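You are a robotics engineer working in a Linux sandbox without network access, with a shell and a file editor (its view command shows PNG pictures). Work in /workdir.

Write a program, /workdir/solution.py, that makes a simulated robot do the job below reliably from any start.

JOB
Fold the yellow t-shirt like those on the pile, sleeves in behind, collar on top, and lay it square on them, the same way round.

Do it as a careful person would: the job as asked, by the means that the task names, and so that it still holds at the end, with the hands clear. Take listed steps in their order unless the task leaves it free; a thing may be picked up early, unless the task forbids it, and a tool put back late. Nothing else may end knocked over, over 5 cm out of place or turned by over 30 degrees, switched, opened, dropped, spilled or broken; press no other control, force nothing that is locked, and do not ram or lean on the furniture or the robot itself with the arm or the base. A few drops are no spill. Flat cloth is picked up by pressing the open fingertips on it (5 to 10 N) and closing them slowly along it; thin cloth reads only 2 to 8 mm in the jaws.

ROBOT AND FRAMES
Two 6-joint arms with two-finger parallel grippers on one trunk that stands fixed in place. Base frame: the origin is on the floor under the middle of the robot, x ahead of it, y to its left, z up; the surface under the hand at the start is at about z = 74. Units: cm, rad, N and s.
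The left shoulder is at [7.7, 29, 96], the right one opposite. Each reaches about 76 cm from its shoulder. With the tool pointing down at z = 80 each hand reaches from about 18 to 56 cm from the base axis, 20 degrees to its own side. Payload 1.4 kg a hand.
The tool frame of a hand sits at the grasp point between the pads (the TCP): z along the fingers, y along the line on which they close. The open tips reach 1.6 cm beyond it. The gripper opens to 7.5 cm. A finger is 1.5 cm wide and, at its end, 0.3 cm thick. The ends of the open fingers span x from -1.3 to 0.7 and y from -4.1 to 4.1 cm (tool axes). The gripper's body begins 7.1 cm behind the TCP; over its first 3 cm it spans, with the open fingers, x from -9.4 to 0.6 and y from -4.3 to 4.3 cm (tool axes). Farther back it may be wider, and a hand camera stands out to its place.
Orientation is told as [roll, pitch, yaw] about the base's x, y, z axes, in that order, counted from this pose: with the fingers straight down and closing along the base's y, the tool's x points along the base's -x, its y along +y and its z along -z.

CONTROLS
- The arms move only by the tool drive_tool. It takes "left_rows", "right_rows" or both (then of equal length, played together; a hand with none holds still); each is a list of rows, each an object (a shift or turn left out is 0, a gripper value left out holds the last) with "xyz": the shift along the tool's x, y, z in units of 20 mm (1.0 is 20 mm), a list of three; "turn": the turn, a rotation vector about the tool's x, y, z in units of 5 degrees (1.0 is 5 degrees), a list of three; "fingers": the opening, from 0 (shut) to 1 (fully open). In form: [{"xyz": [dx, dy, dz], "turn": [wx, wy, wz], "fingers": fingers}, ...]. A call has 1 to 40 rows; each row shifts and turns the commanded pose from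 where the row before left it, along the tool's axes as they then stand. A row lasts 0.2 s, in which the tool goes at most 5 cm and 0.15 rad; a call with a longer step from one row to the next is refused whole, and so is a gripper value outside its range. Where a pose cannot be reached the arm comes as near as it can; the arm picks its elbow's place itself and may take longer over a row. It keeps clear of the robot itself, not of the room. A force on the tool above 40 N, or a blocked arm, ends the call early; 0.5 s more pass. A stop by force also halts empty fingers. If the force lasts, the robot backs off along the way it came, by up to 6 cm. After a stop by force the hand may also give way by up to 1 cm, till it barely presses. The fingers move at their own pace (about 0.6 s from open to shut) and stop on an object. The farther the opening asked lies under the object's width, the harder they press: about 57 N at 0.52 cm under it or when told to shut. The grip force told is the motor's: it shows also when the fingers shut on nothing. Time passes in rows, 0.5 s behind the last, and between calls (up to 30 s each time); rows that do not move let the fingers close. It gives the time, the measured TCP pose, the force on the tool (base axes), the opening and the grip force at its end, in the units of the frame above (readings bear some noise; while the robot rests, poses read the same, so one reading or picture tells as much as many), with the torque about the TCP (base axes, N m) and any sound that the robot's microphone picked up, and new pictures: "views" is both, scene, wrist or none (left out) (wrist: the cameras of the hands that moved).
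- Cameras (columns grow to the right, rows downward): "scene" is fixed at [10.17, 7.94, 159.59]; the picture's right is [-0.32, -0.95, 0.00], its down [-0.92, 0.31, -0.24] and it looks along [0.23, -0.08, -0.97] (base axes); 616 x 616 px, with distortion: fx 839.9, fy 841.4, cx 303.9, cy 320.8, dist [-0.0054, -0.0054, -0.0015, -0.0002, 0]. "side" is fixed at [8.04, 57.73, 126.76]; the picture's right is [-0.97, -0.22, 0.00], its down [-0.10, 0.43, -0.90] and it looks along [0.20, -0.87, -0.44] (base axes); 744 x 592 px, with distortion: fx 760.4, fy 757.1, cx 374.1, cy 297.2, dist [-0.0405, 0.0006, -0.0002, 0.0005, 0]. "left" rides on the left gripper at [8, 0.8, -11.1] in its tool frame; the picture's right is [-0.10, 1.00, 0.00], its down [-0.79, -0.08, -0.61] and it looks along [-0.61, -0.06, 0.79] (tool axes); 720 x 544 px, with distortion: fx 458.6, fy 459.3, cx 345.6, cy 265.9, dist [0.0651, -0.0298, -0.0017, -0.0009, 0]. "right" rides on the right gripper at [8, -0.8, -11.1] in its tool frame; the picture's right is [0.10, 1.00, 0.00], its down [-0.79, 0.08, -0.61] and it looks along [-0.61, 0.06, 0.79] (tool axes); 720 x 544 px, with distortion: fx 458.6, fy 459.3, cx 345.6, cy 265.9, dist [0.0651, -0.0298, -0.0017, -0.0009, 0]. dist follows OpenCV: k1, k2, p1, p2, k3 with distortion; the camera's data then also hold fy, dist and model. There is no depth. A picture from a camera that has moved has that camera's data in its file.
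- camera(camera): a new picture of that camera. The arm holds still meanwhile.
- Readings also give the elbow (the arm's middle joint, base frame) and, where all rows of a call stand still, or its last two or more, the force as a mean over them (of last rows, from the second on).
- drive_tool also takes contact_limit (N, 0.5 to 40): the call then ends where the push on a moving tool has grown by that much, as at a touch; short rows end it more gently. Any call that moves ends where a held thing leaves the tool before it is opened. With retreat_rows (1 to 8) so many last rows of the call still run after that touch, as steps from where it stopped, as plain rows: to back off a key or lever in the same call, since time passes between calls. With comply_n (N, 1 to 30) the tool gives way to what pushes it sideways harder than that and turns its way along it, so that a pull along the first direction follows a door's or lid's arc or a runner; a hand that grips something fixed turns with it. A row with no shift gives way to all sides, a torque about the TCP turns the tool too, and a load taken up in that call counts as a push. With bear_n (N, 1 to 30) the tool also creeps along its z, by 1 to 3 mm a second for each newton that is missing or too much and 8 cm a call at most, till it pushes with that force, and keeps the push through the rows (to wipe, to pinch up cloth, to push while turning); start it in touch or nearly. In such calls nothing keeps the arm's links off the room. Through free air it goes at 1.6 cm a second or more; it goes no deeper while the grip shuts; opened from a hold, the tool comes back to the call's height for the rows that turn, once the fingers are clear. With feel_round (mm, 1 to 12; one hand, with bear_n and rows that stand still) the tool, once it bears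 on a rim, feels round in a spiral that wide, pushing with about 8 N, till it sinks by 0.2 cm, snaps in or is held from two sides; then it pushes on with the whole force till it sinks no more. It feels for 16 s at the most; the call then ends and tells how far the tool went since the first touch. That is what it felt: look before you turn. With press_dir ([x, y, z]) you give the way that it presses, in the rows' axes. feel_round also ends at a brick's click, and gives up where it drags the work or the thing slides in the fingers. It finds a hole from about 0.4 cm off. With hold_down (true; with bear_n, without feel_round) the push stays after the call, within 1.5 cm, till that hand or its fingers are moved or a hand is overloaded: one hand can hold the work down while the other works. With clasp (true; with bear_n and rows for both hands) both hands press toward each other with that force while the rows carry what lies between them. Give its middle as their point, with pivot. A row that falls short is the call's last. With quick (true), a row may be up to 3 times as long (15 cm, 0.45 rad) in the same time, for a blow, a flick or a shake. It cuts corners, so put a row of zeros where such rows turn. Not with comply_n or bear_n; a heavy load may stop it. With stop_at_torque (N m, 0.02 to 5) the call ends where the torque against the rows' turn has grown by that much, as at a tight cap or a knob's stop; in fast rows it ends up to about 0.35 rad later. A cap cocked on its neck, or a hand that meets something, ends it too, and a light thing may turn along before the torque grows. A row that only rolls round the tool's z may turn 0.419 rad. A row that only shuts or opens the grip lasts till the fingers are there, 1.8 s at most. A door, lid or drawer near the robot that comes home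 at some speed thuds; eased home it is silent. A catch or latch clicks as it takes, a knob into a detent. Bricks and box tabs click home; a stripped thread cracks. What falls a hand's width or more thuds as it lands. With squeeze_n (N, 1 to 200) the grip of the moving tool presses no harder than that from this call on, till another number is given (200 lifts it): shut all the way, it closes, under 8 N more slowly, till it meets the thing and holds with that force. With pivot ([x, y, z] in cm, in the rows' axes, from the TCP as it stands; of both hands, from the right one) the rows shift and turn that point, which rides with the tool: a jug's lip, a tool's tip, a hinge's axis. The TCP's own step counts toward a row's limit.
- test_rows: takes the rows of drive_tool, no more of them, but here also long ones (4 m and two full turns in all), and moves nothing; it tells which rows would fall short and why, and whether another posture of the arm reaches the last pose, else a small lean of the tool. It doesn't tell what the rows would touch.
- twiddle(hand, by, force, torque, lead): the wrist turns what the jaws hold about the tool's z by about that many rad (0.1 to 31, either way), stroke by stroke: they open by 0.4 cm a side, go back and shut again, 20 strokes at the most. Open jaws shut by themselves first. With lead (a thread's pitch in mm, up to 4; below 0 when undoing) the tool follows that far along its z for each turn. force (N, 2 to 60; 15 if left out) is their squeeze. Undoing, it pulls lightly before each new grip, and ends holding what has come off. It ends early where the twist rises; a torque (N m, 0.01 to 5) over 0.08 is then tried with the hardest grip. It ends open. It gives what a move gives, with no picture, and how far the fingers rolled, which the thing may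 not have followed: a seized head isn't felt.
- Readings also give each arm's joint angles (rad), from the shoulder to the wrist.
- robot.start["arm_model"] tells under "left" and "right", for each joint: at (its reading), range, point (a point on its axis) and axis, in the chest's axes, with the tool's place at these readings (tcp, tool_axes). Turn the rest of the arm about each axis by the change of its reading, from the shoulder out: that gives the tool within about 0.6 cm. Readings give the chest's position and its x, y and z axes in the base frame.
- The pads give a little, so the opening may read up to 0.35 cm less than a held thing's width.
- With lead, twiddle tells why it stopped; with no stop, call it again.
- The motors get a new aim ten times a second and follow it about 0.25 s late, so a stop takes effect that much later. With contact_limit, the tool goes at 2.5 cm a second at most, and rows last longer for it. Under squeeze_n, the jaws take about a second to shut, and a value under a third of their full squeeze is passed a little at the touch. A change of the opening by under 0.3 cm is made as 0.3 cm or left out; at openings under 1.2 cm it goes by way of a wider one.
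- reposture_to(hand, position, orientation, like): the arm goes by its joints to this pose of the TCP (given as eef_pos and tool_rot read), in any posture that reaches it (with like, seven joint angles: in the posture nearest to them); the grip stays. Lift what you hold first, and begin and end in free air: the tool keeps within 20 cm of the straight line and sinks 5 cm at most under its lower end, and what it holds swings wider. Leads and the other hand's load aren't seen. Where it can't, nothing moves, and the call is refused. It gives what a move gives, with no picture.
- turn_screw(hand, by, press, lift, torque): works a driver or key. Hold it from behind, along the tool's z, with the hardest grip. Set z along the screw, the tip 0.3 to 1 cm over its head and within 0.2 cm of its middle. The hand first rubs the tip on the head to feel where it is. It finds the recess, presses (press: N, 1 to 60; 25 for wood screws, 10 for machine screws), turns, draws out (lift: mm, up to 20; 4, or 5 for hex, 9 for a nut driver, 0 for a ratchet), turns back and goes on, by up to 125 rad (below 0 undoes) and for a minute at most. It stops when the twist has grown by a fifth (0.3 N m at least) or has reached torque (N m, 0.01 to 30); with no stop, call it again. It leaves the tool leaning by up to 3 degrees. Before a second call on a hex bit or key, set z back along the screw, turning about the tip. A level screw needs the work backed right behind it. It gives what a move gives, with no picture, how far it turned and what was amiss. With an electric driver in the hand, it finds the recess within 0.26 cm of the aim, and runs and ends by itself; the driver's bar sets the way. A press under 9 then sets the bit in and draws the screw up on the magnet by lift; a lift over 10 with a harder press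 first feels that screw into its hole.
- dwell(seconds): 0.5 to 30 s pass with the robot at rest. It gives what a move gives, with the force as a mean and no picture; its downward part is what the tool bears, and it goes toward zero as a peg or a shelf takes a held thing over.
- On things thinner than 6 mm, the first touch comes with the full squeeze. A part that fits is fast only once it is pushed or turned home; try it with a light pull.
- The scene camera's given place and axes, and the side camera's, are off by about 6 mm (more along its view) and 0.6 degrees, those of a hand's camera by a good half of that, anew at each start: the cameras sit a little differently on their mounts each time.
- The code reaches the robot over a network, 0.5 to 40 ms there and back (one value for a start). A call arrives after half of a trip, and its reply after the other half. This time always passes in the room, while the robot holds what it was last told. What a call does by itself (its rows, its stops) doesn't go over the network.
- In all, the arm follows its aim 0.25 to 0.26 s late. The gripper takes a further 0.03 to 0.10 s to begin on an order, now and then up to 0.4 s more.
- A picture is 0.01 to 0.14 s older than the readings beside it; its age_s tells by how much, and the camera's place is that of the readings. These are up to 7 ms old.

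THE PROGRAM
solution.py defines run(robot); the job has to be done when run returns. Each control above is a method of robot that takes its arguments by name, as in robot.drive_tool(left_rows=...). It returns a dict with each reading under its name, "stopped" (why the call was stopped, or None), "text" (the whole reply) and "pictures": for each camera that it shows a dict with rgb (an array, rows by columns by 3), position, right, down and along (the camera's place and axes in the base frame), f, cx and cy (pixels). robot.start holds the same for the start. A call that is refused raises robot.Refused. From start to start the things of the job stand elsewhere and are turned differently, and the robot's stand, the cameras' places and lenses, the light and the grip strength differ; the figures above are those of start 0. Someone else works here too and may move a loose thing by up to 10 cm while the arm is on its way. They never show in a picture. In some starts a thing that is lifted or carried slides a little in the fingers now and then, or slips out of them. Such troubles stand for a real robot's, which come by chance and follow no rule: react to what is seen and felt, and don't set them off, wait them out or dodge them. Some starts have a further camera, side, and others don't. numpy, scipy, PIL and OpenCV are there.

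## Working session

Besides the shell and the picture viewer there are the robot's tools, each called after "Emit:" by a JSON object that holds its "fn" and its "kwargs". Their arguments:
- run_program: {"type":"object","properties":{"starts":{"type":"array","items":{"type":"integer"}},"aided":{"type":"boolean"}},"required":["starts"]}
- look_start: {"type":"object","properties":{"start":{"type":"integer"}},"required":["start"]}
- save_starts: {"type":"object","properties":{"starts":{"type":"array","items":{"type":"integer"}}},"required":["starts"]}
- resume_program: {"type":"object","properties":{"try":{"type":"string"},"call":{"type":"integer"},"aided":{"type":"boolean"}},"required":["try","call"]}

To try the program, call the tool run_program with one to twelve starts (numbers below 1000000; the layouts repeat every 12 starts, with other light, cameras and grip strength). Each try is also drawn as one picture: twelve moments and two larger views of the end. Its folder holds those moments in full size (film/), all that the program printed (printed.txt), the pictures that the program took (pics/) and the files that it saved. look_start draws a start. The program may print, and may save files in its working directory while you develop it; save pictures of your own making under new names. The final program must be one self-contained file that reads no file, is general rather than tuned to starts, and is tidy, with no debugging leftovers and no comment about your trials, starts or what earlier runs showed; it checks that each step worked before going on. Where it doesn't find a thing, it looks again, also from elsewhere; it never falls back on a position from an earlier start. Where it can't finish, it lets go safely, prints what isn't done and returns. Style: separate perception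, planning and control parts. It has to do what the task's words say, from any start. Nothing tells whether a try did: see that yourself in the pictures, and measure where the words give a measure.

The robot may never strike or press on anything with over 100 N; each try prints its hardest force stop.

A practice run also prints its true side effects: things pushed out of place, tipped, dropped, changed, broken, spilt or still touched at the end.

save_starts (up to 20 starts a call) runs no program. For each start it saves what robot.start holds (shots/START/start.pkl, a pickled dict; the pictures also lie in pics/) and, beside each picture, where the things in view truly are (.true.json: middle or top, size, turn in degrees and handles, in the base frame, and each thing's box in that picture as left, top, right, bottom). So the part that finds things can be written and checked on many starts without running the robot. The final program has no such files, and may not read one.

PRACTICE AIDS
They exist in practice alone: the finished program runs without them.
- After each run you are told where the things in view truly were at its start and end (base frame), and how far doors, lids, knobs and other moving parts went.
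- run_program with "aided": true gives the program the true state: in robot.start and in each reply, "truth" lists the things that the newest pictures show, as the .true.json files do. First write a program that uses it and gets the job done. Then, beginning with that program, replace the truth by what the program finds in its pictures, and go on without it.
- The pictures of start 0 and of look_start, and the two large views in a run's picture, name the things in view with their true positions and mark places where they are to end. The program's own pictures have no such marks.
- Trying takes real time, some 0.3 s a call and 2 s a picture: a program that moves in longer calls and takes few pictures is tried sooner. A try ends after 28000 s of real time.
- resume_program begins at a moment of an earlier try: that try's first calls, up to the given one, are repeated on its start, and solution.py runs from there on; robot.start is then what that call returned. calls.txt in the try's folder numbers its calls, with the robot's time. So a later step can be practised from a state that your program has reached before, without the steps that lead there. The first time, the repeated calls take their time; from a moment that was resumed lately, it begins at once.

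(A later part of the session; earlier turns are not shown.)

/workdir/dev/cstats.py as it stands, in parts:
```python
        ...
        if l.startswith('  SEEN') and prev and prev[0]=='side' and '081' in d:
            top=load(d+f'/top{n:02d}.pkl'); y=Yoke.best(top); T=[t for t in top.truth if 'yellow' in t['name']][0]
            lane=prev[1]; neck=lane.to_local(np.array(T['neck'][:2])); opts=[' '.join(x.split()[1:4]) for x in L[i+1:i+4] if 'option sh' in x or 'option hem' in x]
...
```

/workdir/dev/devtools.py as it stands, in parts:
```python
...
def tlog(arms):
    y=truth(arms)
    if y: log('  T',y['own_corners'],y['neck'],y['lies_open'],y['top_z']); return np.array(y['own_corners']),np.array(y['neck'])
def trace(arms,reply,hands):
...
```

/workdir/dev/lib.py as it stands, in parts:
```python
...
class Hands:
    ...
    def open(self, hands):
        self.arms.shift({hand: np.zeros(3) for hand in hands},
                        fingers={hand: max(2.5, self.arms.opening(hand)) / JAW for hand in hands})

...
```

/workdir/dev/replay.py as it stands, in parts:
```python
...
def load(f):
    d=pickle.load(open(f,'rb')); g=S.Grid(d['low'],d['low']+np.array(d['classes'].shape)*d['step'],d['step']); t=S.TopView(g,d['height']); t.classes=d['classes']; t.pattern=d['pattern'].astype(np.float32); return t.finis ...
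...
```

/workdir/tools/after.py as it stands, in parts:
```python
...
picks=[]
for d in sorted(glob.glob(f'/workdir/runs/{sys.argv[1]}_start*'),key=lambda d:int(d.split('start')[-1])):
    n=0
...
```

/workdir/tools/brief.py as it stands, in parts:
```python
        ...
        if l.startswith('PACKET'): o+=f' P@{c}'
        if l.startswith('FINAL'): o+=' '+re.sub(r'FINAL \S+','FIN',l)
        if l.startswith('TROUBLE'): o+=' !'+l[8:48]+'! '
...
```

```bash
cd /workdir; awk '/STEP spread t 342.7/,/STEP spread t 383.9/' runs/105_start58/log.txt | cut -c1-230; echo; awk '/SURVEY 19/,/SURVEY 20/' runs/105_start58/log.txt | cut -c1-230; echo; awk '/SURVEY 8 /,/SURVEY 10 /' runs/105_start55/log.txt | cut -c1-230
```

```text
STEP spread t 342.7 call 237
t=346.1 (3s) l:[28.5 44.5 99.6] e[ 0.4 0.5 -0.3] 1.5d F[-2. -1. -2.] w7.5  
  T [[52.7, 49.4, 74.2], [49.7, 33.9, 74.1], [46.6, 7.1, 75.2], [40.7, 44.1, 75.9]] [46.8, 23.4, 75.8] 0.42 78.3
  SURVEY 9 area 485 t 346.1 cpu 43 real 1166
  SEEN None (57.3,19.6,180) 0.28 -1
  ENDS 37.0 0.4
  LAY ends (33.0,33.0,355) 10.4
  pinch {'left': (array([51.9, 46.7]), 0.0, array([10., -7.])), 'right': (array([45.8, 10.2]), 0.0, array([24., -1.]))} 0.41
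t=352.9 (9s) l:[53.8 48.7 79.8] e[0.6 0.3 0.2] 2.0d F[-2. -0. 1.] w4.2 r:[45.6 8.5 80.1] e[-0.1 0.4 0.6] 1.8d F[-3. -3. -1.] w4.2  
t=353.7 (1s) l:[53.9 48.6 79.7] e[0.6 0.1 0.2] 1.5d F[-1. -1. 0.] w4.2 r:[45.7 8.4 80.1] e[-0.  0.3 0.6] 1.4d F[-3. -4. -0.] w4.2  
  close left [-0.1 -0.1] 0.52
  close right [0. 0.] 0.35
t=355.2 (3s) l:[52.7 48.5 77. ] e[ 0.4 -0.1 -0. ] 0.3d F[2. 1. 1.] w4.2  
t=359.6 (15s) l:[52.3 47.4 74.4] e[ 1.2 0.6 -0. ] 2.0d F[2. 3. 7.] w0.23  
t=360.9 (6s) r:[44.8 7.7 77. ] e[-0.3 -0.1 0.4] 1.3d F[2. 2. 1.] w4.2  
t=365.1 (23s) r:[46.1 10.4 74.2] e[ 0.8 0.4 -0.1] 2.1d F[-2. -5. 8.] w0.28  
  HELD [0.23, 0.28] 37.0
t=369.6 (29s) l:[ 64.4 48.6 108.9] e[-0. -0.1 -0.7] 1.7d F[ 1. 0. -2.] w0.22 r:[ 61.1 11.9 108.9] e[-0.1 -0. -0.7] 1.0d F[-2. -1. 0.] w0.26  
t=370.3 (4s) l:[ 64.4 49.2 109.4] e[-0.1 -0.1 -0.2] 1.1d F[-4. -1. -3.] w0.22 r:[ 61.2 11.5 108.2] e[ 0.  0. -0.7] 1.4d F[4. 4. 1.] w0.26  
t=371.0 (4s) l:[ 64.6 49.9 109.5] e[ 0. -0.1 -0. ] 0.8d F[-5. -2. -4.] w0.22 r:[ 61.2 10.9 108.4] e[ 0.  0. -0.5] 1.1d F[4. 4. 1.] w0.26  
t=371.8 (4s) l:[ 64.7 50.5 109.6] e[ 0. -0.1 -0. ] 0.9d F[-6. -3. -2.] w0.22 r:[ 61.1 10.3 108.2] e[-0.  0.1 -0.7] 1.2d F[4. 3. 2.] w0.26  
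t=372.5 (3s) l:[ 65.  51.1 109.8] e[0.3 0. 0.2] 1.3d F[-4. -2. -2.] w0.22 r:[ 61.1  9.8 108.3] e[ 0.  0.2 -0.5] 0.9d F[4. 4. 2.] w0.26  
t=373.2 (3s) l:[ 64.9 51.7 109.8] e[ 0.2 -0.  0.2] 1.2d F[-6. -2. -3.] w0.22 r:[ 61.  9.2 108.3] e[-0.  0.2 -0.5] 0.9d F[4. 4. 2.] w0.26  
t=374.0 (4s) l:[ 65.  52.2 109.8] e[ 0.2 -0.1 0.2] 1.4d F[-4. -3. -3.] w0.22 r:[ 60.9  8.7 108.3] e[-0.  0.3 -0.5] 0.9d F[4. 4. 1.] w0.26  
t=374.7 (4s) l:[ 65.1 52.7 109.8] e[ 0.3 -0.3 0.2] 1.6d F[-5. -3. -3.] w0.22 r:[ 60.7  8.3 108.4] e[-0.2 0.5 -0.4] 1.0d F[5. 4. 1.] w0.26  
t=375.4 (4s) l:[ 65.2 53.1 109.7] e[ 0.3 -0.5 0. ] 1.9d F[-5. -4. -3.] w0.22 r:[ 60.6  7.8 108.5] e[-0.2 0.5 -0.3] 1.1d F[4. 4. 1.] w0.26  
  GAP 37.0 46.5
t=380.8 (34s) l:[35.5 55.1 74.9] e[ 0.5 -0.4 -0.3] 2.0d F[-0. -2. 3.] w0.22 r:[31. 10.9 75.6] e[-0.  0.4 0.4] 1.3d F[0. 1. 0.] w0.26  
t=381.7 (6s) l:[35.9 55.5 75. ] e[ 0.7 -0. -0.1] 1.2d F[1. 0. 3.] w2.52 r:[31.1 10.7 75.4] e[0.1 0.2 0.2] 0.9d F[-0. -0. -1.] w2.46  
t=383.9 (7s) l:[34.6 58.9 81.1] e[ 0.6 0.1 -0.3] 1.3d F[ 0. 0. -1.] w2.52 r:[29.4 7.7 81.3] e[ 0.3 0.1 -0.3] 0.7d F[-0. 1. -2.] w2.46  
STEP spread t 383.9 call 264

  SURVEY 19 area 601 t 782.9 cpu 82 real 2416
  WIDTHS 5.6/9.5 6.4/11.0 6.9/10.9 7.3/10.8 7.3/10.4 5.0/8.6
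  STRIP (54.2,21.1,167) size [37.6 17.8] h0.6 fill 0.90 stray 0.9
  pinch {'left': (array([41.7, 30.1]), -1.0, array([-12., -21.])), 'right': (array([37.8, 18.3]), 2.0, array([-6., 42.]))} 0.88
t=789.8 (7s) l:[39.6 32. 79.2] e[-0.4 0.5 0.1] 1.7d F[-0. -1. 1.] w4.26 r:[35.2 17.9 79.4] e[-0.5 0.  0.3] 0.7d F[-2. -3. -0.] w4.27  
t=790.5 (1s) l:[39.9 31.8 79.2] e[-0.1 0.3 0.1] 0.9d F[ 0. -0. 0.] w4.26 r:[35.5 18.2 79.6] e[-0.2 0.4 0.5] 1.0d F[-3. -3. 1.] w4.27  
  close left [0.4 0. ] 0.66
  close right [ 0.4 -0.6] 0.43
t=791.8 (3s) l:[39.9 31.9 76.8] e[-0.1 0.2 0.1] 0.7d F[-0. -0. 2.] w4.26  
t=796.6 (20s) l:[41. 30.3 74.2] e[-0.7 -0.1 0. ] 2.7d F[-3. 2. 8.] w0.3  
t=797.9 (7s) r:[36.1 16.6 76.6] e[0.1 0. 0.3] 0.7d F[0. 0. 1.] w4.27  
t=801.9 (24s) r:[38.4 18.1 74.4] e[ 0.3 1.1 -0.1] 2.8d F[-3. -4. 6.] w0.0  
  weak right 0.0
t=803.6 (13s) r:[38.3 18.3 74.6] e[0.1 0.7 0.1] 2.0d F[-1. -1. 1.] w2.5  
t=804.5 (6s) r:[38.4 17.7 75.8] e[ 0.1 0.1 -0.7] 0.7d F[ 2. 1. -2.] w2.5  
t=805.9 (7s) r:[35.7 16.5 76.6] e[-0.1 -0.3 -0.6] 1.2d F[ 2. 3. -1.] w5.2  
t=810.8 (25s) r:[38.7 18.2 74.2] e[ 0.3 0.8 -0. ] 1.9d F[-3. -4. 6.] w0.26  
  HELD [0.3, 0.26] 13.9
t=813.0 (12s) l:[39.8 31.6 86. ] e[ 0.4 0.1 -0.6] 1.0d F[ 1. 0. -1.] w0.3 r:[35.7 18.6 85.9] e[ 0.2 0.3 -0.6] 1.7d F[ 0. 1. -2.] w0.26  
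  HALVE (39.7,24.2,347) held [14.8  0.3] hem [1.1 0.7] 16.7
  violation 0.84
t=819.3 (33s) l:[65.9 25.9 76.7] e[-0.3 -0. -0.1] 1.1d F[-6. -0. 1.] w0.28 r:[63.9 12.3 76.7] e[-0.1 0.2 -0.1] 1.4d F[-4. -4. 1.] w0.22  
t=820.2 (5s) l:[66.1 25.8 76.8] e[-0. -0.1 -0. ] 1.0d F[-6. -0. -0.] w2.48 r:[64.1 12.2 76.7] e[-0.  0. -0.1] 1.0d F[ 0. -1. 2.] w2.52  
  violation 1.41
t=822.6 (13s) l:[69.2 25.9 82.3] e[-0.3 -0. -0.6] 1.4d F[ 5. 1. -1.] w2.48 r:[67.4 10.5 82.7] e[ 0.3 0. -0.5] 1.2d F[ 0. 1. -2.] w2.52  
STEP lay_on_pile t 822.6 call 556
t=827.6 (4s) l:[28.6 44.4 99.8] e[ 0.6 0.4 -0.2] 0.9d F[1. 1. 1.] w7.5  
t=831.1 (3s) r:[ 41.5 -12.4 99.6] e[-0.1 0.2 -0.6] 0.6d F[1. 1. 1.] w7.5  
t=831.9 (1s) r:[ 41.4 -12.4 99.6] e[-0.2 0.2 -0.7] 0.4d F[3. 2. 1.] w7.5  
t=834.8 (3s) r:[ 51. -20.9 98.8] e[ 0.2 -0.2 -0.2] 2.0d F[-4. 0. -2.] w7.5  
t=835.5 (0s) r:[ 50.9 -20.9 98.8] e[ 0.2 -0.2 -0.2] 1.0d F[-3. -1. -1.] w7.5  
t=840.7 (4s) r:[40.6 -0.3 98.5] e[-0.3 0.1 -0.6] 2.0d F[ 0. 1. -1.] w7.5  
t=841.4 (0s) r:[40.6 -0.3 98.5] e[-0.3 0.1 -0.5] 1.0d F[-2. -0. -2.] w7.5  
t=845.5 (5s) r:[ 41.5 -16.7 96.7] e[-0.4 -0.1 -0.5] 1.6d F[4. 1. 1.] w7.5  
t=846.2 (0s) r:[ 41.7 -16.8 96.6] e[-0.2 -0.2 -0.6] 0.5d F[4. 2. 1.] w7.5  
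t=849.5 (3s) r:[ 45.4 -29.8 101.5] e[ 0.1 -0.2 -0.4] 1.5d F[2. 0. 0.] w7.5  
t=850.2 (1s) r:[ 45.3 -29.8 101.5] e[ 0.1 -0.2 -0.4] 0.7d F[ 0. -0. -0.] w7.5  
  T [[68.7, 24.3, 74.8], [63.2, 12.8, 74.6], [54.8, 11.2, 76.0], [59.8, 23.7, 75.2]] [69.3, 18.3, 74.2] 0.32 77.7
  SURVEY 20 area 281 t 850.2 cpu 88 real 2618

  SURVEY 8 area 1039 t 278.4 cpu 34 real 857
  SEEN ('(39.8,3.6,286) folds[(256, 13.8)] misfit 1.00', -1) (41.5,4.7,310) 0.27 -1
  option side 2.9 39 0.72
  option side 44.2 -141 0.72
  APEX 34.9 2.8
  LAY apex (25.5,7.5,0) 1.4
  pinch {'left': (array([60.3,  3. ]), 10.0, array([ 20., -37.])), 'right': (array([ 28.2, -10.8]), -30.0, array([ 12., -21.]))} 2.82
t=285.4 (9s) l:[62.8 4.2 80.1] e[0.4 0.4 0.5] 2.0d F[-5. 2. 0.] w4.2 r:[ 26.9 -12.8 79.5] e[-0.3 -0.2 -0. ] 2.0d F[ 1. -1. 2.] w4.2  
t=286.1 (1s) l:[62.7 3.9 80.3] e[0.2 0.1 0.6] 1.3d F[-5. 1. 2.] w4.2 r:[ 27.3 -12.7 79.5] e[ 0.2 -0.1 -0. ] 0.7d F[ 1. -0. 3.] w4.2  
  close left [-0.4  1.1] 0.51
  close right [-0.1  0.6] 0.49
t=287.8 (4s) l:[61.5 4.5 76.6] e[-0.1 -0.1 0. ] 0.2d F[ 4. -2. -1.] w4.2  
t=292.5 (18s) l:[61.4 2.7 74.3] e[ 1.8 -0.9 -0.1] 4.5d F[3. 0. 6.] w0.2  
t=293.8 (8s) r:[ 26.2 -11.7 77.2] e[ 0.2 -0.3 -0.1] 0.8d F[-0. -0. 1.] w4.2  
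t=300.2 (42s) r:[ 28.1 -10.9 74.5] e[ 0.2 -0.5 -0. ] 1.3d F[-3. -0. 7.] w0.36  
  HELD [0.2, 0.36] 34.9
t=307.1 (46s) l:[ 63.4 24.7 115.1] e[-0. -0.1 -0.7] 0.7d F[ 0. -1. -2.] w0.2 r:[ 62.8 -9.9 116.6] e[-0.6 0.1 -0.4] 1.2d F[-3. -1. -3.] w0.36  
t=307.8 (4s) l:[ 63.4 25.4 115.1] e[-0. -0. -0.6] 0.4d F[ 4. -1. 2.] w0.2 r:[ 63.2 -10.3 116.6] e[-0.2 0.2 -0.4] 0.8d F[4. 2. 3.] w0.36  
t=308.7 (4s) l:[ 63.4 25.9 115.1] e[-0.1 -0.1 -0.6] 0.7d F[ 4. -0. 2.] w0.2 r:[ 63.3 -10.9 116.5] e[-0.1 0.3 -0.5] 0.8d F[4. 2. 2.] w0.36  
t=309.6 (5s) l:[ 63.3 26.4 115. ] e[-0.1 -0.2 -0.7] 1.1d F[ 2. -1. -1.] w0.2 r:[ 63.2 -11.5 116.6] e[-0.2 0.3 -0.4] 0.8d F[4. 3. 2.] w0.36  
t=310.3 (5s) l:[ 63.3 26.9 115. ] e[-0.1 -0.3 -0.6] 1.4d F[ 4. -1. 2.] w0.2 r:[ 63.2 -12. 116.5] e[-0.2 0.4 -0.5] 0.8d F[1. 2. 1.] w0.36  
t=311.1 (5s) l:[ 63.3 27.4 115. ] e[-0.1 -0.4 -0.6] 1.9d F[ 1. -2. 1.] w0.2 r:[ 63.2 -12.5 116.6] e[-0.2 0.5 -0.4] 1.0d F[4. 3. 3.] w0.36  
t=311.8 (4s) l:[ 63.3 27.7 115. ] e[-0.1 -0.5 -0.5] 2.0d F[ 4. -2. 2.] w0.2 r:[ 63.2 -12.8 116.7] e[-0.3 0.7 -0.4] 1.3d F[5. 4. 4.] w0.36  
  GAP 34.9 41.8
t=317.8 (38s) l:[25.9 27.4 74.9] e[ 0.4 -0.4 -0.3] 2.0d F[ 0. -3. 2.] w0.2 r:[ 26.1 -12.3 75.2] e[0.5 0.5 0. ] 1.8d F[-0. 1. 1.] w0.36  
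t=318.7 (6s) l:[26. 27.7 74.7] e[ 0.5 -0.1 -0.5] 1.1d F[-1. -0. 0.] w2.5 r:[ 26.2 -12.7 75.2] e[ 0.6 0.1 -0.1] 1.3d F[0. 0. 1.] w2.46  
t=321.0 (12s) l:[24.1 30.3 80.8] e[ 0.4 -0.1 -0.6] 1.4d F[ 1. 0. -1.] w2.5 r:[ 24.2 -15.6 81.3] e[ 0.6 -0.1 -0.3] 1.7d F[-0. -1. -1.] w2.46  
STEP spread t 321.0 call 212
t=324.5 (5s) l:[28.3 44.1 99.7] e[ 0.3 0.1 -0.3] 1.9d F[-1. -1. -2.] w7.5 r:[ 28.4 -44.5 100. ] e[ 0.4 -0.5 -0. ] 2.0d F[-1. 0. -2.] w7.5  
  T [[48.8, -7.4, 75.1], [45.9, 20.4, 75.2], [25.3, 25.5, 74.1], [24.6, -16.4, 77.7]] [32.5, 3.5, 74.6] 0.68 77.9
  SURVEY 9 area 816 t 324.5 cpu 38 real 1072
  SEEN ('(28.7,4.9,185) folds[(357, 6.3)] misfit 0.35', 1) (30.8,0.9,2) 0.38 -1
  option hem 15.3 -175 0.98
  option side 15.1 -68 0.93
  option side 12.2 -105 0.82
  option side 4.4 75 0.82
  option side 21.4 112 0.93
  APEX 34.7 0.3
  LAY apex (25.5,7.5,0) 1.4
  pinch {'left': (array([24.3, 23.2]), 0.0, array([-18.,  -2.])), 'right': (array([45.9, -3.9]), 0.0, array([0., 6.]))} 0.31
t=330.9 (8s) l:[24. 25.5 79.5] e[-0.1 0.3 -0. ] 1.0d F[-2. 0. 0.] w4.2 r:[48.2 -4.3 79.9] e[ 0.2 -0.3 0.4] 1.4d F[ 1. -0. 2.] w4.2  
t=331.7 (1s) l:[24. 25.5 79.4] e[-0.  0.3 -0.1] 0.7d F[-1. -0. 1.] w4.2 r:[48.2 -4.2 79.8] e[ 0.2 -0.2 0.3] 1.0d F[-0. 0. 0.] w4.2  
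  close left [0.3 0.1] 0.75
  close right [ 0.1 -0.3] 0.75
t=332.9 (3s) l:[24.4 25.2 77.2] e[ 0.1 0.2 -0. ] 0.6d F[-0. 1. 1.] w4.2  
t=339.3 (33s) l:[24.1 23. 74.2] e[-0.4 0.2 0.1] 2.0d F[-1. 2. 6.] w0.22  
t=340.7 (6s) r:[48. -4.1 77.4] e[ 0.3 -0.3 0.4] 1.0d F[-1. -0. 1.] w4.2  
t=345.5 (27s) r:[46.9 -3.9 74.3] e[ 1.2 -0.3 -0. ] 2.6d F[4. 1. 8.] w0.22  
  HELD [0.22, 0.22] 34.7
t=352.4 (39s) l:[ 63.1 24.5 116.4] e[-0.4 -0.2 -0.5] 1.2d F[-4. 0. -3.] w0.21 r:[ 63.1 -9.6 115.7] e[-0.2 0.1 -0.7] 1.5d F[3. 2. 2.] w0.21  
t=353.1 (4s) l:[ 63.2 25.3 116.4] e[-0.2 -0. -0.6] 1.0d F[ 3. -1. 1.] w0.21 r:[ 63.2 -10.3 115.9] e[-0.1 0. -0.5] 0.9d F[3. 2. 2.] w0.21  
t=353.9 (3s) l:[ 63.3 26. 116.4] e[-0.1 -0. -0.6] 1.1d F[ 4. -1. 2.] w0.21 r:[ 63.2 -10.9 115.9] e[-0.1 0. -0.5] 0.9d F[3. 2. 2.] w0.21  
t=354.6 (3s) l:[ 63.3 26.5 116.2] e[-0.1 -0. -0.7] 1.1d F[ 5. -1. 3.] w0.21 r:[ 63.3 -11.6 115.9] e[-0. -0.1 -0.4] 0.8d F[4. 2. 2.] w0.21  
t=355.3 (3s) l:[ 63.4 27.1 116.2] e[-0.1 -0.1 -0.6] 1.0d F[ 4. -2. 1.] w0.21 r:[ 63.3 -12.1 116. ] e[-0.  0. -0.3] 0.8d F[4. 3. 2.] w0.21  
t=356.1 (3s) l:[ 63.4 27.6 116.3] e[-0.1 -0.2 -0.6] 1.0d F[ 4. -1. 1.] w0.21 r:[ 63.2 -12.7 116. ] e[-0.  0. -0.4] 0.7d F[4. 2. 2.] w0.21  
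t=356.8 (3s) l:[ 63.3 28.3 116.3] e[-0.2 -0.1 -0.6] 1.2d F[ 5. -2. 2.] w0.21 r:[ 63.2 -13.2 116. ] e[-0.  0.1 -0.4] 0.6d F[4. 3. 2.] w0.21  
t=357.5 (4s) l:[ 63.4 28.7 116.2] e[-0.1 -0.3 -0.6] 1.4d F[ 0. -1. -1.] w0.21 r:[ 63.2 -13.7 115.9] e[-0.1 0.2 -0.4] 0.8d F[4. 3. 2.] w0.21  
t=358.3 (3s) l:[ 63.4 29.2 116.2] e[-0.1 -0.4 -0.6] 1.7d F[ 2. -2. 1.] w0.21 r:[ 63.3 -14.2 116. ] e[-0.  0.3 -0.3] 0.9d F[3. 3. 2.] w0.21  
t=359.0 (3s) l:[ 63.4 29.7 116.2] e[-0.1 -0.5 -0.6] 1.8d F[ 5. -3. 3.] w0.21 r:[ 63.2 -14.6 116. ] e[-0.  0.5 -0.3] 1.1d F[4. 4. 2.] w0.21  
  GAP 34.7 45.3
  RELANE (25.5,7.5,0)
t=365.0 (40s) l:[26. 29.2 75.1] e[ 0.5 -0.3 -0.1] 0.9d F[ 1. -0. 1.] w0.21 r:[ 26.7 -14.3 74.9] e[ 0.7 0.1 -0.1] 2.0d F[-0. 0. 4.] w0.2  
t=365.9 (8s) l:[26.1 29.3 75. ] e[ 0.6 -0.3 -0.2] 1.1d F[-0. 1. -0.] w2.51 r:[ 26.2 -14.8 75.2] e[ 0.1 -0.3 0.2] 0.6d F[1. 1. 4.] w2.5  
  violation 2.38
  violation 2.39
t=368.6 (14s) l:[24.2 32.3 81.1] e[ 0.6 0. -0.4] 1.6d F[ 0. -0. -1.] w2.51 r:[ 24.2 -17.4 81.1] e[ 0.3 -0.2 -0.4] 1.1d F[ 0. 1. -2.] w2.5  
STEP spread t 368.6 call 240
t=372.6 (3s) l:[28.3 44. 99.7] e[ 0.3 0. -0.3] 1.7d F[-2. -1. -0.] w7.5 r:[ 28. -44.1 100.3] e[ 0. -0.1 0.3] 0.6d F[-1. 0. -2.] w7.5  
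  T [[28.0, -17.7, 76.4], [40.3, 2.7, 75.2], [22.2, 26.7, 74.1], [52.3, -4.4, 75.1]] [43.5, 17.5, 74.2] 0.7 76.4
  SURVEY 10 area 831 t 372.6 cpu 43 real 1283
```

```bash
cd /workdir; cat src/a_geometry.py | sed -n '1,280p'
```

```text
import math
import re
from collections import Counter
from contextlib import suppress
from dataclasses import dataclass, replace
from itertools import takewhile

import cv2
import numpy as np
from scipy import ndimage, optimize
from scipy.spatial import cKDTree
from scipy.spatial.distance import cdist
from scipy.spatial.transform import Rotation

cv2.setNumThreads(1)

# ======================================================================================
# Geometry (base frame, cm and rad)
# ======================================================================================

HANDS = ("left", "right")
OTHER = {"left": "right", "right": "left"}
SIDE = {"left": 1.0, "right": -1.0}
UP = np.array([0.0, 0.0, 1.0])
FINGERS_DOWN = np.diag([-1.0, 1.0, -1.0])
JAW = 7.5          # widest opening
TABLE_Z = 74.0
TRAVEL = 13.0      # at this height the fingertips pass over all that lies on the table
NEAREST = 23.5     # low hands have to stay this far ahead of the robot


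class Trouble(Exception):
    """A step did not work; the caller looks again and tries anew."""


class NoWay(Trouble):
    """A move cannot be made safely; nothing has moved."""


class Missed(Trouble):
    """A pinch took no hold; the shirt lies as it lay."""


def unit(v):
    v = np.asarray(v, float)
    return v / np.maximum(np.linalg.norm(v, axis=-1, keepdims=True), 1e-9)


def length(v):
    return np.linalg.norm(v, axis=-1)


def wrap(angle):
    return (angle + np.pi) % (2 * np.pi) - np.pi


def heading(v):
    v = np.asarray(v)
    return np.arctan2(v[..., 1], v[..., 0])


def direction(angle):
    return np.stack([np.cos(angle), np.sin(angle)], -1)


def left_of(v):
    v = np.asarray(v)
    return np.stack([-v[..., 1], v[..., 0]], -1)


def above(xy, height):
    """Points at a height over the table."""
    xy = np.asarray(xy, float)[..., :2]
    return np.concatenate([xy, np.broadcast_to(TABLE_Z + np.asarray(height), xy.shape[:-1])[..., None]], -1)


def box_distance(beyond):
    """The distance from a box, of points that lie so far beyond its faces along each axis."""
    return length(np.maximum(beyond, 0)) + np.minimum(beyond.max(-1), 0)


def rotation(vector):
    vector = np.asarray(vector, float)
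    return Rotation.from_rotvec(vector.reshape(-1, 3)).as_matrix().reshape(vector.shape + (3,))


def rotation_vector(matrix):
    return Rotation.from_matrix(matrix).as_rotvec()


def tool_axes(yaw, lean):
    """Fingers down, turned by yaw, then leaned so that they point toward the level vector lean."""
    yaw, lean = np.asarray(yaw, float), np.asarray(lean, float)
    tilt = np.stack([lean[..., 1], -lean[..., 0], np.zeros(lean.shape[:-1])], -1)
    return rotation(tilt) @ rotation(yaw[..., None] * UP) @ FINGERS_DOWN


def fingertip(axes):
    """From the TCP to the tip: the part of the fingers' ends that first touches the table, a corner where they lean."""
    return 1.6 * axes[..., 2] - (0.3 + 0.8 * np.clip(2.5 * axes[..., 2:, 0], -1, 1)) * axes[..., 0]


def yaw_and_lean(axes):
    """The inverse of tool_axes."""
    fingers = axes[:, 2]
    lean = unit(fingers[:2]) * math.acos(np.clip(-fingers[2], -1, 1))
    upright = rotation([-lean[1], lean[0], 0.0]) @ axes
    return math.atan2(-upright[1, 0], -upright[0, 0]), lean


@dataclass
class Frame:
    """An origin and a heading on the table (or stacks of them): points lie so far ahead, so far to the left."""
    origin: np.ndarray
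    turn: float

    @property
    def axis(self):
        return direction(self.turn)

    def to_table(self, points):
        points = np.asarray(points, float)
        return self.origin + points[..., :1] * self.axis + points[..., 1:2] * left_of(self.axis)

    def to_local(self, points):
        return (np.asarray(points)[..., :2] - self.origin) @ np.array([self.axis, left_of(self.axis)]).T

    def toward(self, other, part):
        return Frame(self.origin + part * (other.origin - self.origin), self.turn + part * wrap(other.turn - self.turn))


class ArmModel:
    """Closed-form kinematics of one arm, and its shape as a set of balls. All methods take stacks of poses."""

    HINGES = 2, 1, 1, 1, 0, 2        # each joint turns about this axis of its link
    # link (1 upper arm, 2 forearm, 3 wrist, 6 tool), centre in that link's axes, radius
    BALLS = np.array([
        [1, 0.0, 0.0, 17.0, 4.0], [2, 0.0, 0.0, 0.0, 5.1], [2, -4.0, 0.2, 8.1, 4.2], [2, 0.2, 0.8, 15.6, 3.8],
        [3, 3.5, 0.0, -1.0, 3.5], [3, -10.5, 0.0, 8.4, 2.8], [3, -10.5, 0.2, 13.5, 2.0], [3, -11.0, -1.0, 2.5, 2.2],
        [3, -5.0, 0.0, 7.5, 2.0], [3, 0.2, 0.9, 7.5, 1.5],
        [6, -3.5, 0.0, -11.5, 3.5], [6, -1.5, 3.0, -8.6, 2.0], [6, -1.5, -3.0, -8.6, 2.0],
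        [6, -8.5, 4.0, -7.8, 2.0], [6, -8.5, -3.5, -7.8, 2.0], [6, 8.2, 0.0, -13.0, 1.7], [6, 3.0, 0.0, -14.0, 1.5],
        [6, -3.0, 3.5, -3.8, 1.8], [6, -3.0, -3.5, -3.8, 1.8], [6, 0.0, 3.0, 0.0, 1.2], [6, 0.0, -3.0, 0.0, 1.2]])
    RADII = BALLS[:, 4]
    BODY = slice(1, 17)      # from the elbow on, without the fingers
    HAND = slice(4, None)
    FINGERS = slice(17, None)

    def __init__(self, start, hand):
        model = start["arm_model"][hand]
        chest = np.array(start["chest position"])
        point, axis, at = np.array(model["point"]) + chest, np.array(model["axis"]), model["at"]
        forearm = point[4] - point[3]
        wrist = point[5] + axis[5] * ((point[6] - point[5]) @ axis[5])
        crank = at[1] + at[3] - math.atan2(length(forearm[:2]), forearm[2])
        limits = np.delete(np.array(model["range"]), 2, 0).T - [0, 0, crank, -crank, np.pi / 2, 0]
        self.range = np.sort(limits * [-SIDE[hand], 1, 1, 1, -SIDE[hand], -SIDE[hand]], 0)
        self.base = np.r_[point[0, :2], point[1, 2]]
        self.links = np.zeros((6, 3))        # from each joint to the next, and on to the TCP
        self.links[0, 0] = length(point[1, :2] - point[0, :2])
        self.links[1:4, 2] = length(point[3] - point[1]), length(forearm), length(wrist - point[4])
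        self.links[5] = np.array(model["tool_axes"]) @ (np.array(model["tcp"]) + chest - wrist)
        self.errors = np.zeros(6)            # true joint angles less those read
        self.offset = np.zeros(3)            # true place less that which these angles give

    def bearing(self, point):
        return heading(np.asarray(point)[..., :2] - self.base[:2])

    def distance(self, point):
        return length(np.asarray(point)[..., :2] - self.base[:2])

    def solve(self, tip, axes):
        """Joint angles for fingertips at tip, and the reach to spare in cm."""
        upper, fore, neck = self.links[1:4, 2]
        fingers = axes[..., 2]
        wrist = tip - fingertip(axes) - axes @ self.links[5]
        bearing = self.bearing(wrist)
        out = np.stack([np.cos(bearing), np.sin(bearing), 0 * bearing], -1)
        pitch = np.arctan2((fingers * out).sum(-1), fingers[..., 2]) % (2 * np.pi)
        radius = self.distance(wrist) - self.links[0, 0] - neck * np.sin(pitch)
        rise = wrist[..., 2] - self.base[2] - neck * np.cos(pitch)
        span = np.hypot(radius, rise)
        bend = np.arccos(np.clip((span ** 2 - upper ** 2 - fore ** 2) / (2 * upper * fore), -1, 1))
        shoulder = np.arctan2(radius, rise) - np.arctan2(fore * np.sin(bend), upper + fore * np.cos(bend))
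        hinge = np.cos(pitch)[..., None] * out - np.sin(pitch)[..., None] * UP
        roll = np.arctan2((axes[..., 0] * np.cross(fingers, hinge)).sum(-1), (axes[..., 0] * hinge).sum(-1))
        swing = np.arcsin(np.clip((fingers * np.cross(out, UP)).sum(-1), -1, 1))
        return np.stack([bearing, shoulder, bend, pitch - shoulder - bend, swing, roll], -1), upper + fore - span

    def spare_at(self, bend):
        """The reach to spare with the elbow bent so."""
        upper, fore = self.links[1:3, 2]
        return upper + fore - np.sqrt(upper ** 2 + fore ** 2 + 2 * upper * fore * np.cos(np.maximum(bend, 0)))

    def drawn_in(self, tip, axes):
        """The nearest tip at which the elbow stays bent: a straight one can snap through."""
        return tip - np.r_[direction(self.bearing(tip)), 0] * np.clip(1.4 - self.solve(tip, axes)[1], 0, 2.5)

    def frames(self, joints):
        """Origin and axes of each link, and last of the tool."""
        origin, axes, frames = self.base, np.broadcast_to(np.eye(3), joints.shape[:-1] + (3, 3)), []
        for hinge, link, angle in zip(self.HINGES, self.links, np.moveaxis(joints, -1, 0)):
            i, j, sin, cos = (hinge + 1) % 3, (hinge + 2) % 3, np.sin(angle)[..., None], np.cos(angle)[..., None]
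            axes = axes.copy()
            axes[..., i], axes[..., j] = cos * axes[..., i] + sin * axes[..., j], cos * axes[..., j] - sin * axes[..., i]
            frames.append((origin, axes))
            origin = origin + axes @ link
        return frames + [(origin, axes)]

    def balls(self, joints):
        return np.concatenate([origin[..., None, :] + self.BALLS[self.BALLS[:, 0] == i, 1:4] @ np.swapaxes(axes, -1, -2)
                               for i, (origin, axes) in enumerate(self.frames(joints))], -2)

    def joint_room(self, joints):
        return np.minimum(joints - self.range[0], self.range[1] - joints).min(-1)

    def twists(self, tip, axes):
        """For each joint, the tool's turn and the tip's shift as that joint turns by one rad (one pose)."""
        frames = self.frames(self.solve(tip, axes)[0])
        return np.array([np.r_[link[:, hinge], np.cross(link[:, hinge], tip - origin)]
                         for hinge, (origin, link) in zip(self.HINGES, frames)])


class Grid:
    """Square cells on the table; the first index runs along x, the second along y."""

    def __init__(self, low, high, step):
        self.low, self.step = np.asarray(low, float)[:2], step
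        self.shape = tuple(np.round((np.asarray(high)[:2] - self.low) / step).astype(int))

    @classmethod
    def around(cls, centre, radius, step):
        return cls(np.asarray(centre)[:2] - radius, np.asarray(centre)[:2] + radius, step)

    def points(self):
        return self.place(np.moveaxis(np.indices(self.shape), 0, -1))

    def place(self, cells):
        return self.low + self.step * np.asarray(cells)

    def cells(self, points):
        return (np.asarray(points)[..., :2] - self.low) / self.step

    def read(self, layer, points):
        cells = np.clip(np.round(self.cells(points)).astype(int), 0, np.array(self.shape) - 1)
        return layer[cells[..., 0], cells[..., 1]]

    def sample(self, layer, points):
        """Like read, but between the cells too."""
        cells = self.cells(points)
        values = ndimage.map_coordinates(layer, cells.reshape(-1, 2).T, order=1, mode="nearest", output=float)
        return values.reshape(cells.shape[:-1])

    def fill(self, polygon):
        corners = np.round(self.cells(polygon)[:, ::-1] * 16).astype(np.int32)
        return cv2.fillPoly(np.zeros(self.shape, np.uint8), [corners], 1, shift=4) > 0

    def hull(self, points):
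        return self.fill(cv2.convexHull(points.astype(np.float32))[:, 0])

    def outline(self, mask):
        """The outer edge of the mask's largest part, counter-clockwise."""
        contours = cv2.findContours(mask.astype(np.uint8), cv2.RETR_EXTERNAL, cv2.CHAIN_APPROX_NONE)[0]
        return self.place(max(contours, key=cv2.contourArea)[:, 0, ::-1])

    def depth(self, mask):
        """Distance from the mask's edge: positive inside, negative outside."""
        inside, outside = (cv2.distanceTransform(part.astype(np.uint8), cv2.DIST_L2, 5) for part in (mask, ~mask))
        return (np.clip(inside - 0.5, 0, 1e4) - np.clip(outside - 0.5, 0, 1e4)) * self.step

    def grow(self, mask, by):
        return self.depth(mask) > -by

    def area(self, mask):
        return mask.sum() * self.step ** 2


def largest_part(mask):
    labels, count = ndimage.label(mask)
    return labels == 1 + np.bincount(labels.ravel())[1:].argmax() if count else mask
```

```bash
cd /workdir; ls runs/105_start48 | grep -v -E 'state|top' ; cat > tools/judge.py <<'E'
"""judge.py run: true figures at each FINAL (dev runs)"""
import pickle,glob,sys,re,numpy as np
np.set_printoptions(precision=1,suppress=True,linewidth=200)
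def judge(truth):
    y=[t for t in truth if 'yellow' in t['name']][0]; r=[t for t in truth if 'red' in t['name']]
    return y,r
for d in sorted(glob.glob(f'/workdir/runs/{sys.argv[1]}_start*'),key=lambda d:int(d.split('start')[-1])):
    n=0; red=None
    for l in open(d+'/log.txt'):
        if 'SURVEY' in l:
            n=int(l.split()[1]); T=pickle.load(open(d+f'/top{n:02d}.pkl','rb'))['truth'] or []
            red=([t for t in T if 'red' in t['name']] or [red])[0]
        if l.strip().startswith('FINAL'):
            y=[t for t in T if 'yellow' in t['name']][0]
            a=np.radians(red['yaw']+90); R=np.array([[np.cos(a),np.sin(a)],[-np.sin(a),np.cos(a)]]); o=np.array(red['centre'][:2])
            L=lambda p:(np.array(p)[...,:2]-o)@R.T
            c=L(y['corners']); ctr=c.mean(0); k=np.argsort(np.arctan2(*(c-ctr).T[::-1])); c=c[k]
            print(d.split('start')[-1],'#',n,'corners',c.round(1).tolist(),'ctr',L(y['centre']),'neck',L(y['neck']),'top',round(y['top_z']-80.1,1),'open',y['lies_open'],'hem',L(y['own_corners'][:2]).round(1).tolist(), '|',re.sub(r'FINAL \S+ ','',l.strip()))
E
python3 tools/judge.py 105
```

```text
calls.txt
cmd.jsonl
film
film.png
log.txt
pics
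printed.txt
solution.py
48 # 15 corners [[-9.5, -9.2], [8.9, -8.7], [8.3, 9.1], [-8.7, 9.3]] ctr [-0.5 -0.3] neck [9. 0.] top 3.6 open 0.3 hem [[9.2, 5.9], [5.3, -6.7]] | size [18.7 18.6] h8.5 fill 0.95 stray 0.3 [-0.1  0. ] 1.0 edges 0.5 [-0.2  0.5]
50 # 15 corners [[-8.1, -8.9], [6.0, -8.8], [6.9, 9.7], [-8.9, 8.7]] ctr [-1.2  1. ] neck [8.2 2.4] top 4.4 open 0.28 hem [[0.2, 7.4], [5.9, -6.4]] | size [17.2 17.9] h9.0 fill 0.92 stray 0.3 [-0.8  0.8] 4.0 edges 2.2 [ 0.4 -0.3]
51 # 17 corners [[-8.4, -9.5], [9.4, -6.0], [4.9, 11.3], [-10.6, 7.0]] ctr [-1.2 -0. ] neck [8.5 2.8] top 4.1 open 0.31 hem [[6.6, 9.4], [5.4, -4.9]] | size [18.4 19.6] h9.0 fill 0.88 stray 0.5 [-1.1 -0.3] 11.0 edges 3.3 [0.4 2.2]
52 # 16 corners [[-8.7, -9.9], [9.5, -6.9], [6.8, 9.5], [-11.0, 3.6]] ctr [-2.  -1.5] neck [8.7 1. ] top 4.7 open 0.29 hem [[1.7, -3.2], [6.4, -6.0]] | size [19.7 17.7] h8.5 fill 0.91 stray 0.2 [-0.9 -0.6] 10.0 edges 2.8 [1.3 0.5]
52 # 28 corners [[-9.2, -9.0], [8.4, -7.6], [7.6, 8.0], [-9.8, 8.2]] ctr [-1.3 -0.3] neck [9.1 1.1] top 4.1 open 0.29 hem [[5.4, 4.3], [4.1, -8.2]] | size [19.6 18.1] h8.5 fill 0.94 stray 0.7 [-0.3 -0.3] 3.0 edges 1.0 [-0.3  2. ]
53 # 14 corners [[-8.6, -10.1], [8.5, -9.4], [8.0, 7.0], [-10.1, 6.9]] ctr [-1.4 -1. ] neck [8.1 0.1] top 4.0 open 0.28 hem [[5.7, 3.9], [8.2, -7.2]] | size [18.5 17.6] h8.5 fill 0.93 stray 0.2 [-1.2 -0.5] 0.0 edges 1.5 [-0.1  2.5]
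54 # 17 corners [[-9.2, -8.0], [7.1, -7.6], [8.2, 8.5], [-12.8, 6.2]] ctr [-3.1 -0. ] neck [8.8 1.9] top 5.5 open 0.3 hem [[-4.7, 5.7], [3.2, -8.5]] | size [21.3 18.3] h8.5 fill 0.84 stray 0.7 [-2.2 -0. ] 4.0 edges 4.1 [1.7 2.3]
54 # 27 corners [[-8.9, -8.9], [5.4, -10.1], [8.0, 9.7], [-8.8, 7.9]] ctr [-0.4 -0.4] neck [8.5 1.9] top 3.8 open 0.28 hem [[6.1, 6.4], [7.4, -7.5]] | size [18.3 19.6] h8.5 fill 0.88 stray 0.6 [ 0.1 -0.3] 2.0 edges 1.5 [0.1 1.8]
55 # 22 corners [[-9.4, -8.6], [9.1, -4.5], [7.7, 9.7], [-9.8, 9.4]] ctr [-1.5  0.6] neck [6.7 2.7] top 4.5 open 0.29 hem [[6.0, 8.3], [4.4, -5.9]] | size [19.4 18.8] h8.5 fill 0.88 stray 0.2 [-0.7  0.8] 5.0 edges 2.0 [1. 1.]
56 # 15 corners [[-8.0, -9.7], [9.3, -8.0], [7.9, 9.4], [-8.9, 8.6]] ctr [ 0.1 -0.2] neck [9.5 0.5] top 3.5 open 0.31 hem [[8.1, 4.5], [7.6, -4.8]] | size [18.7 18.9] h8.5 fill 0.96 stray 0.6 [-0.1  0.5] 4.0 edges 1.5 [-0.3 -0. ]
```

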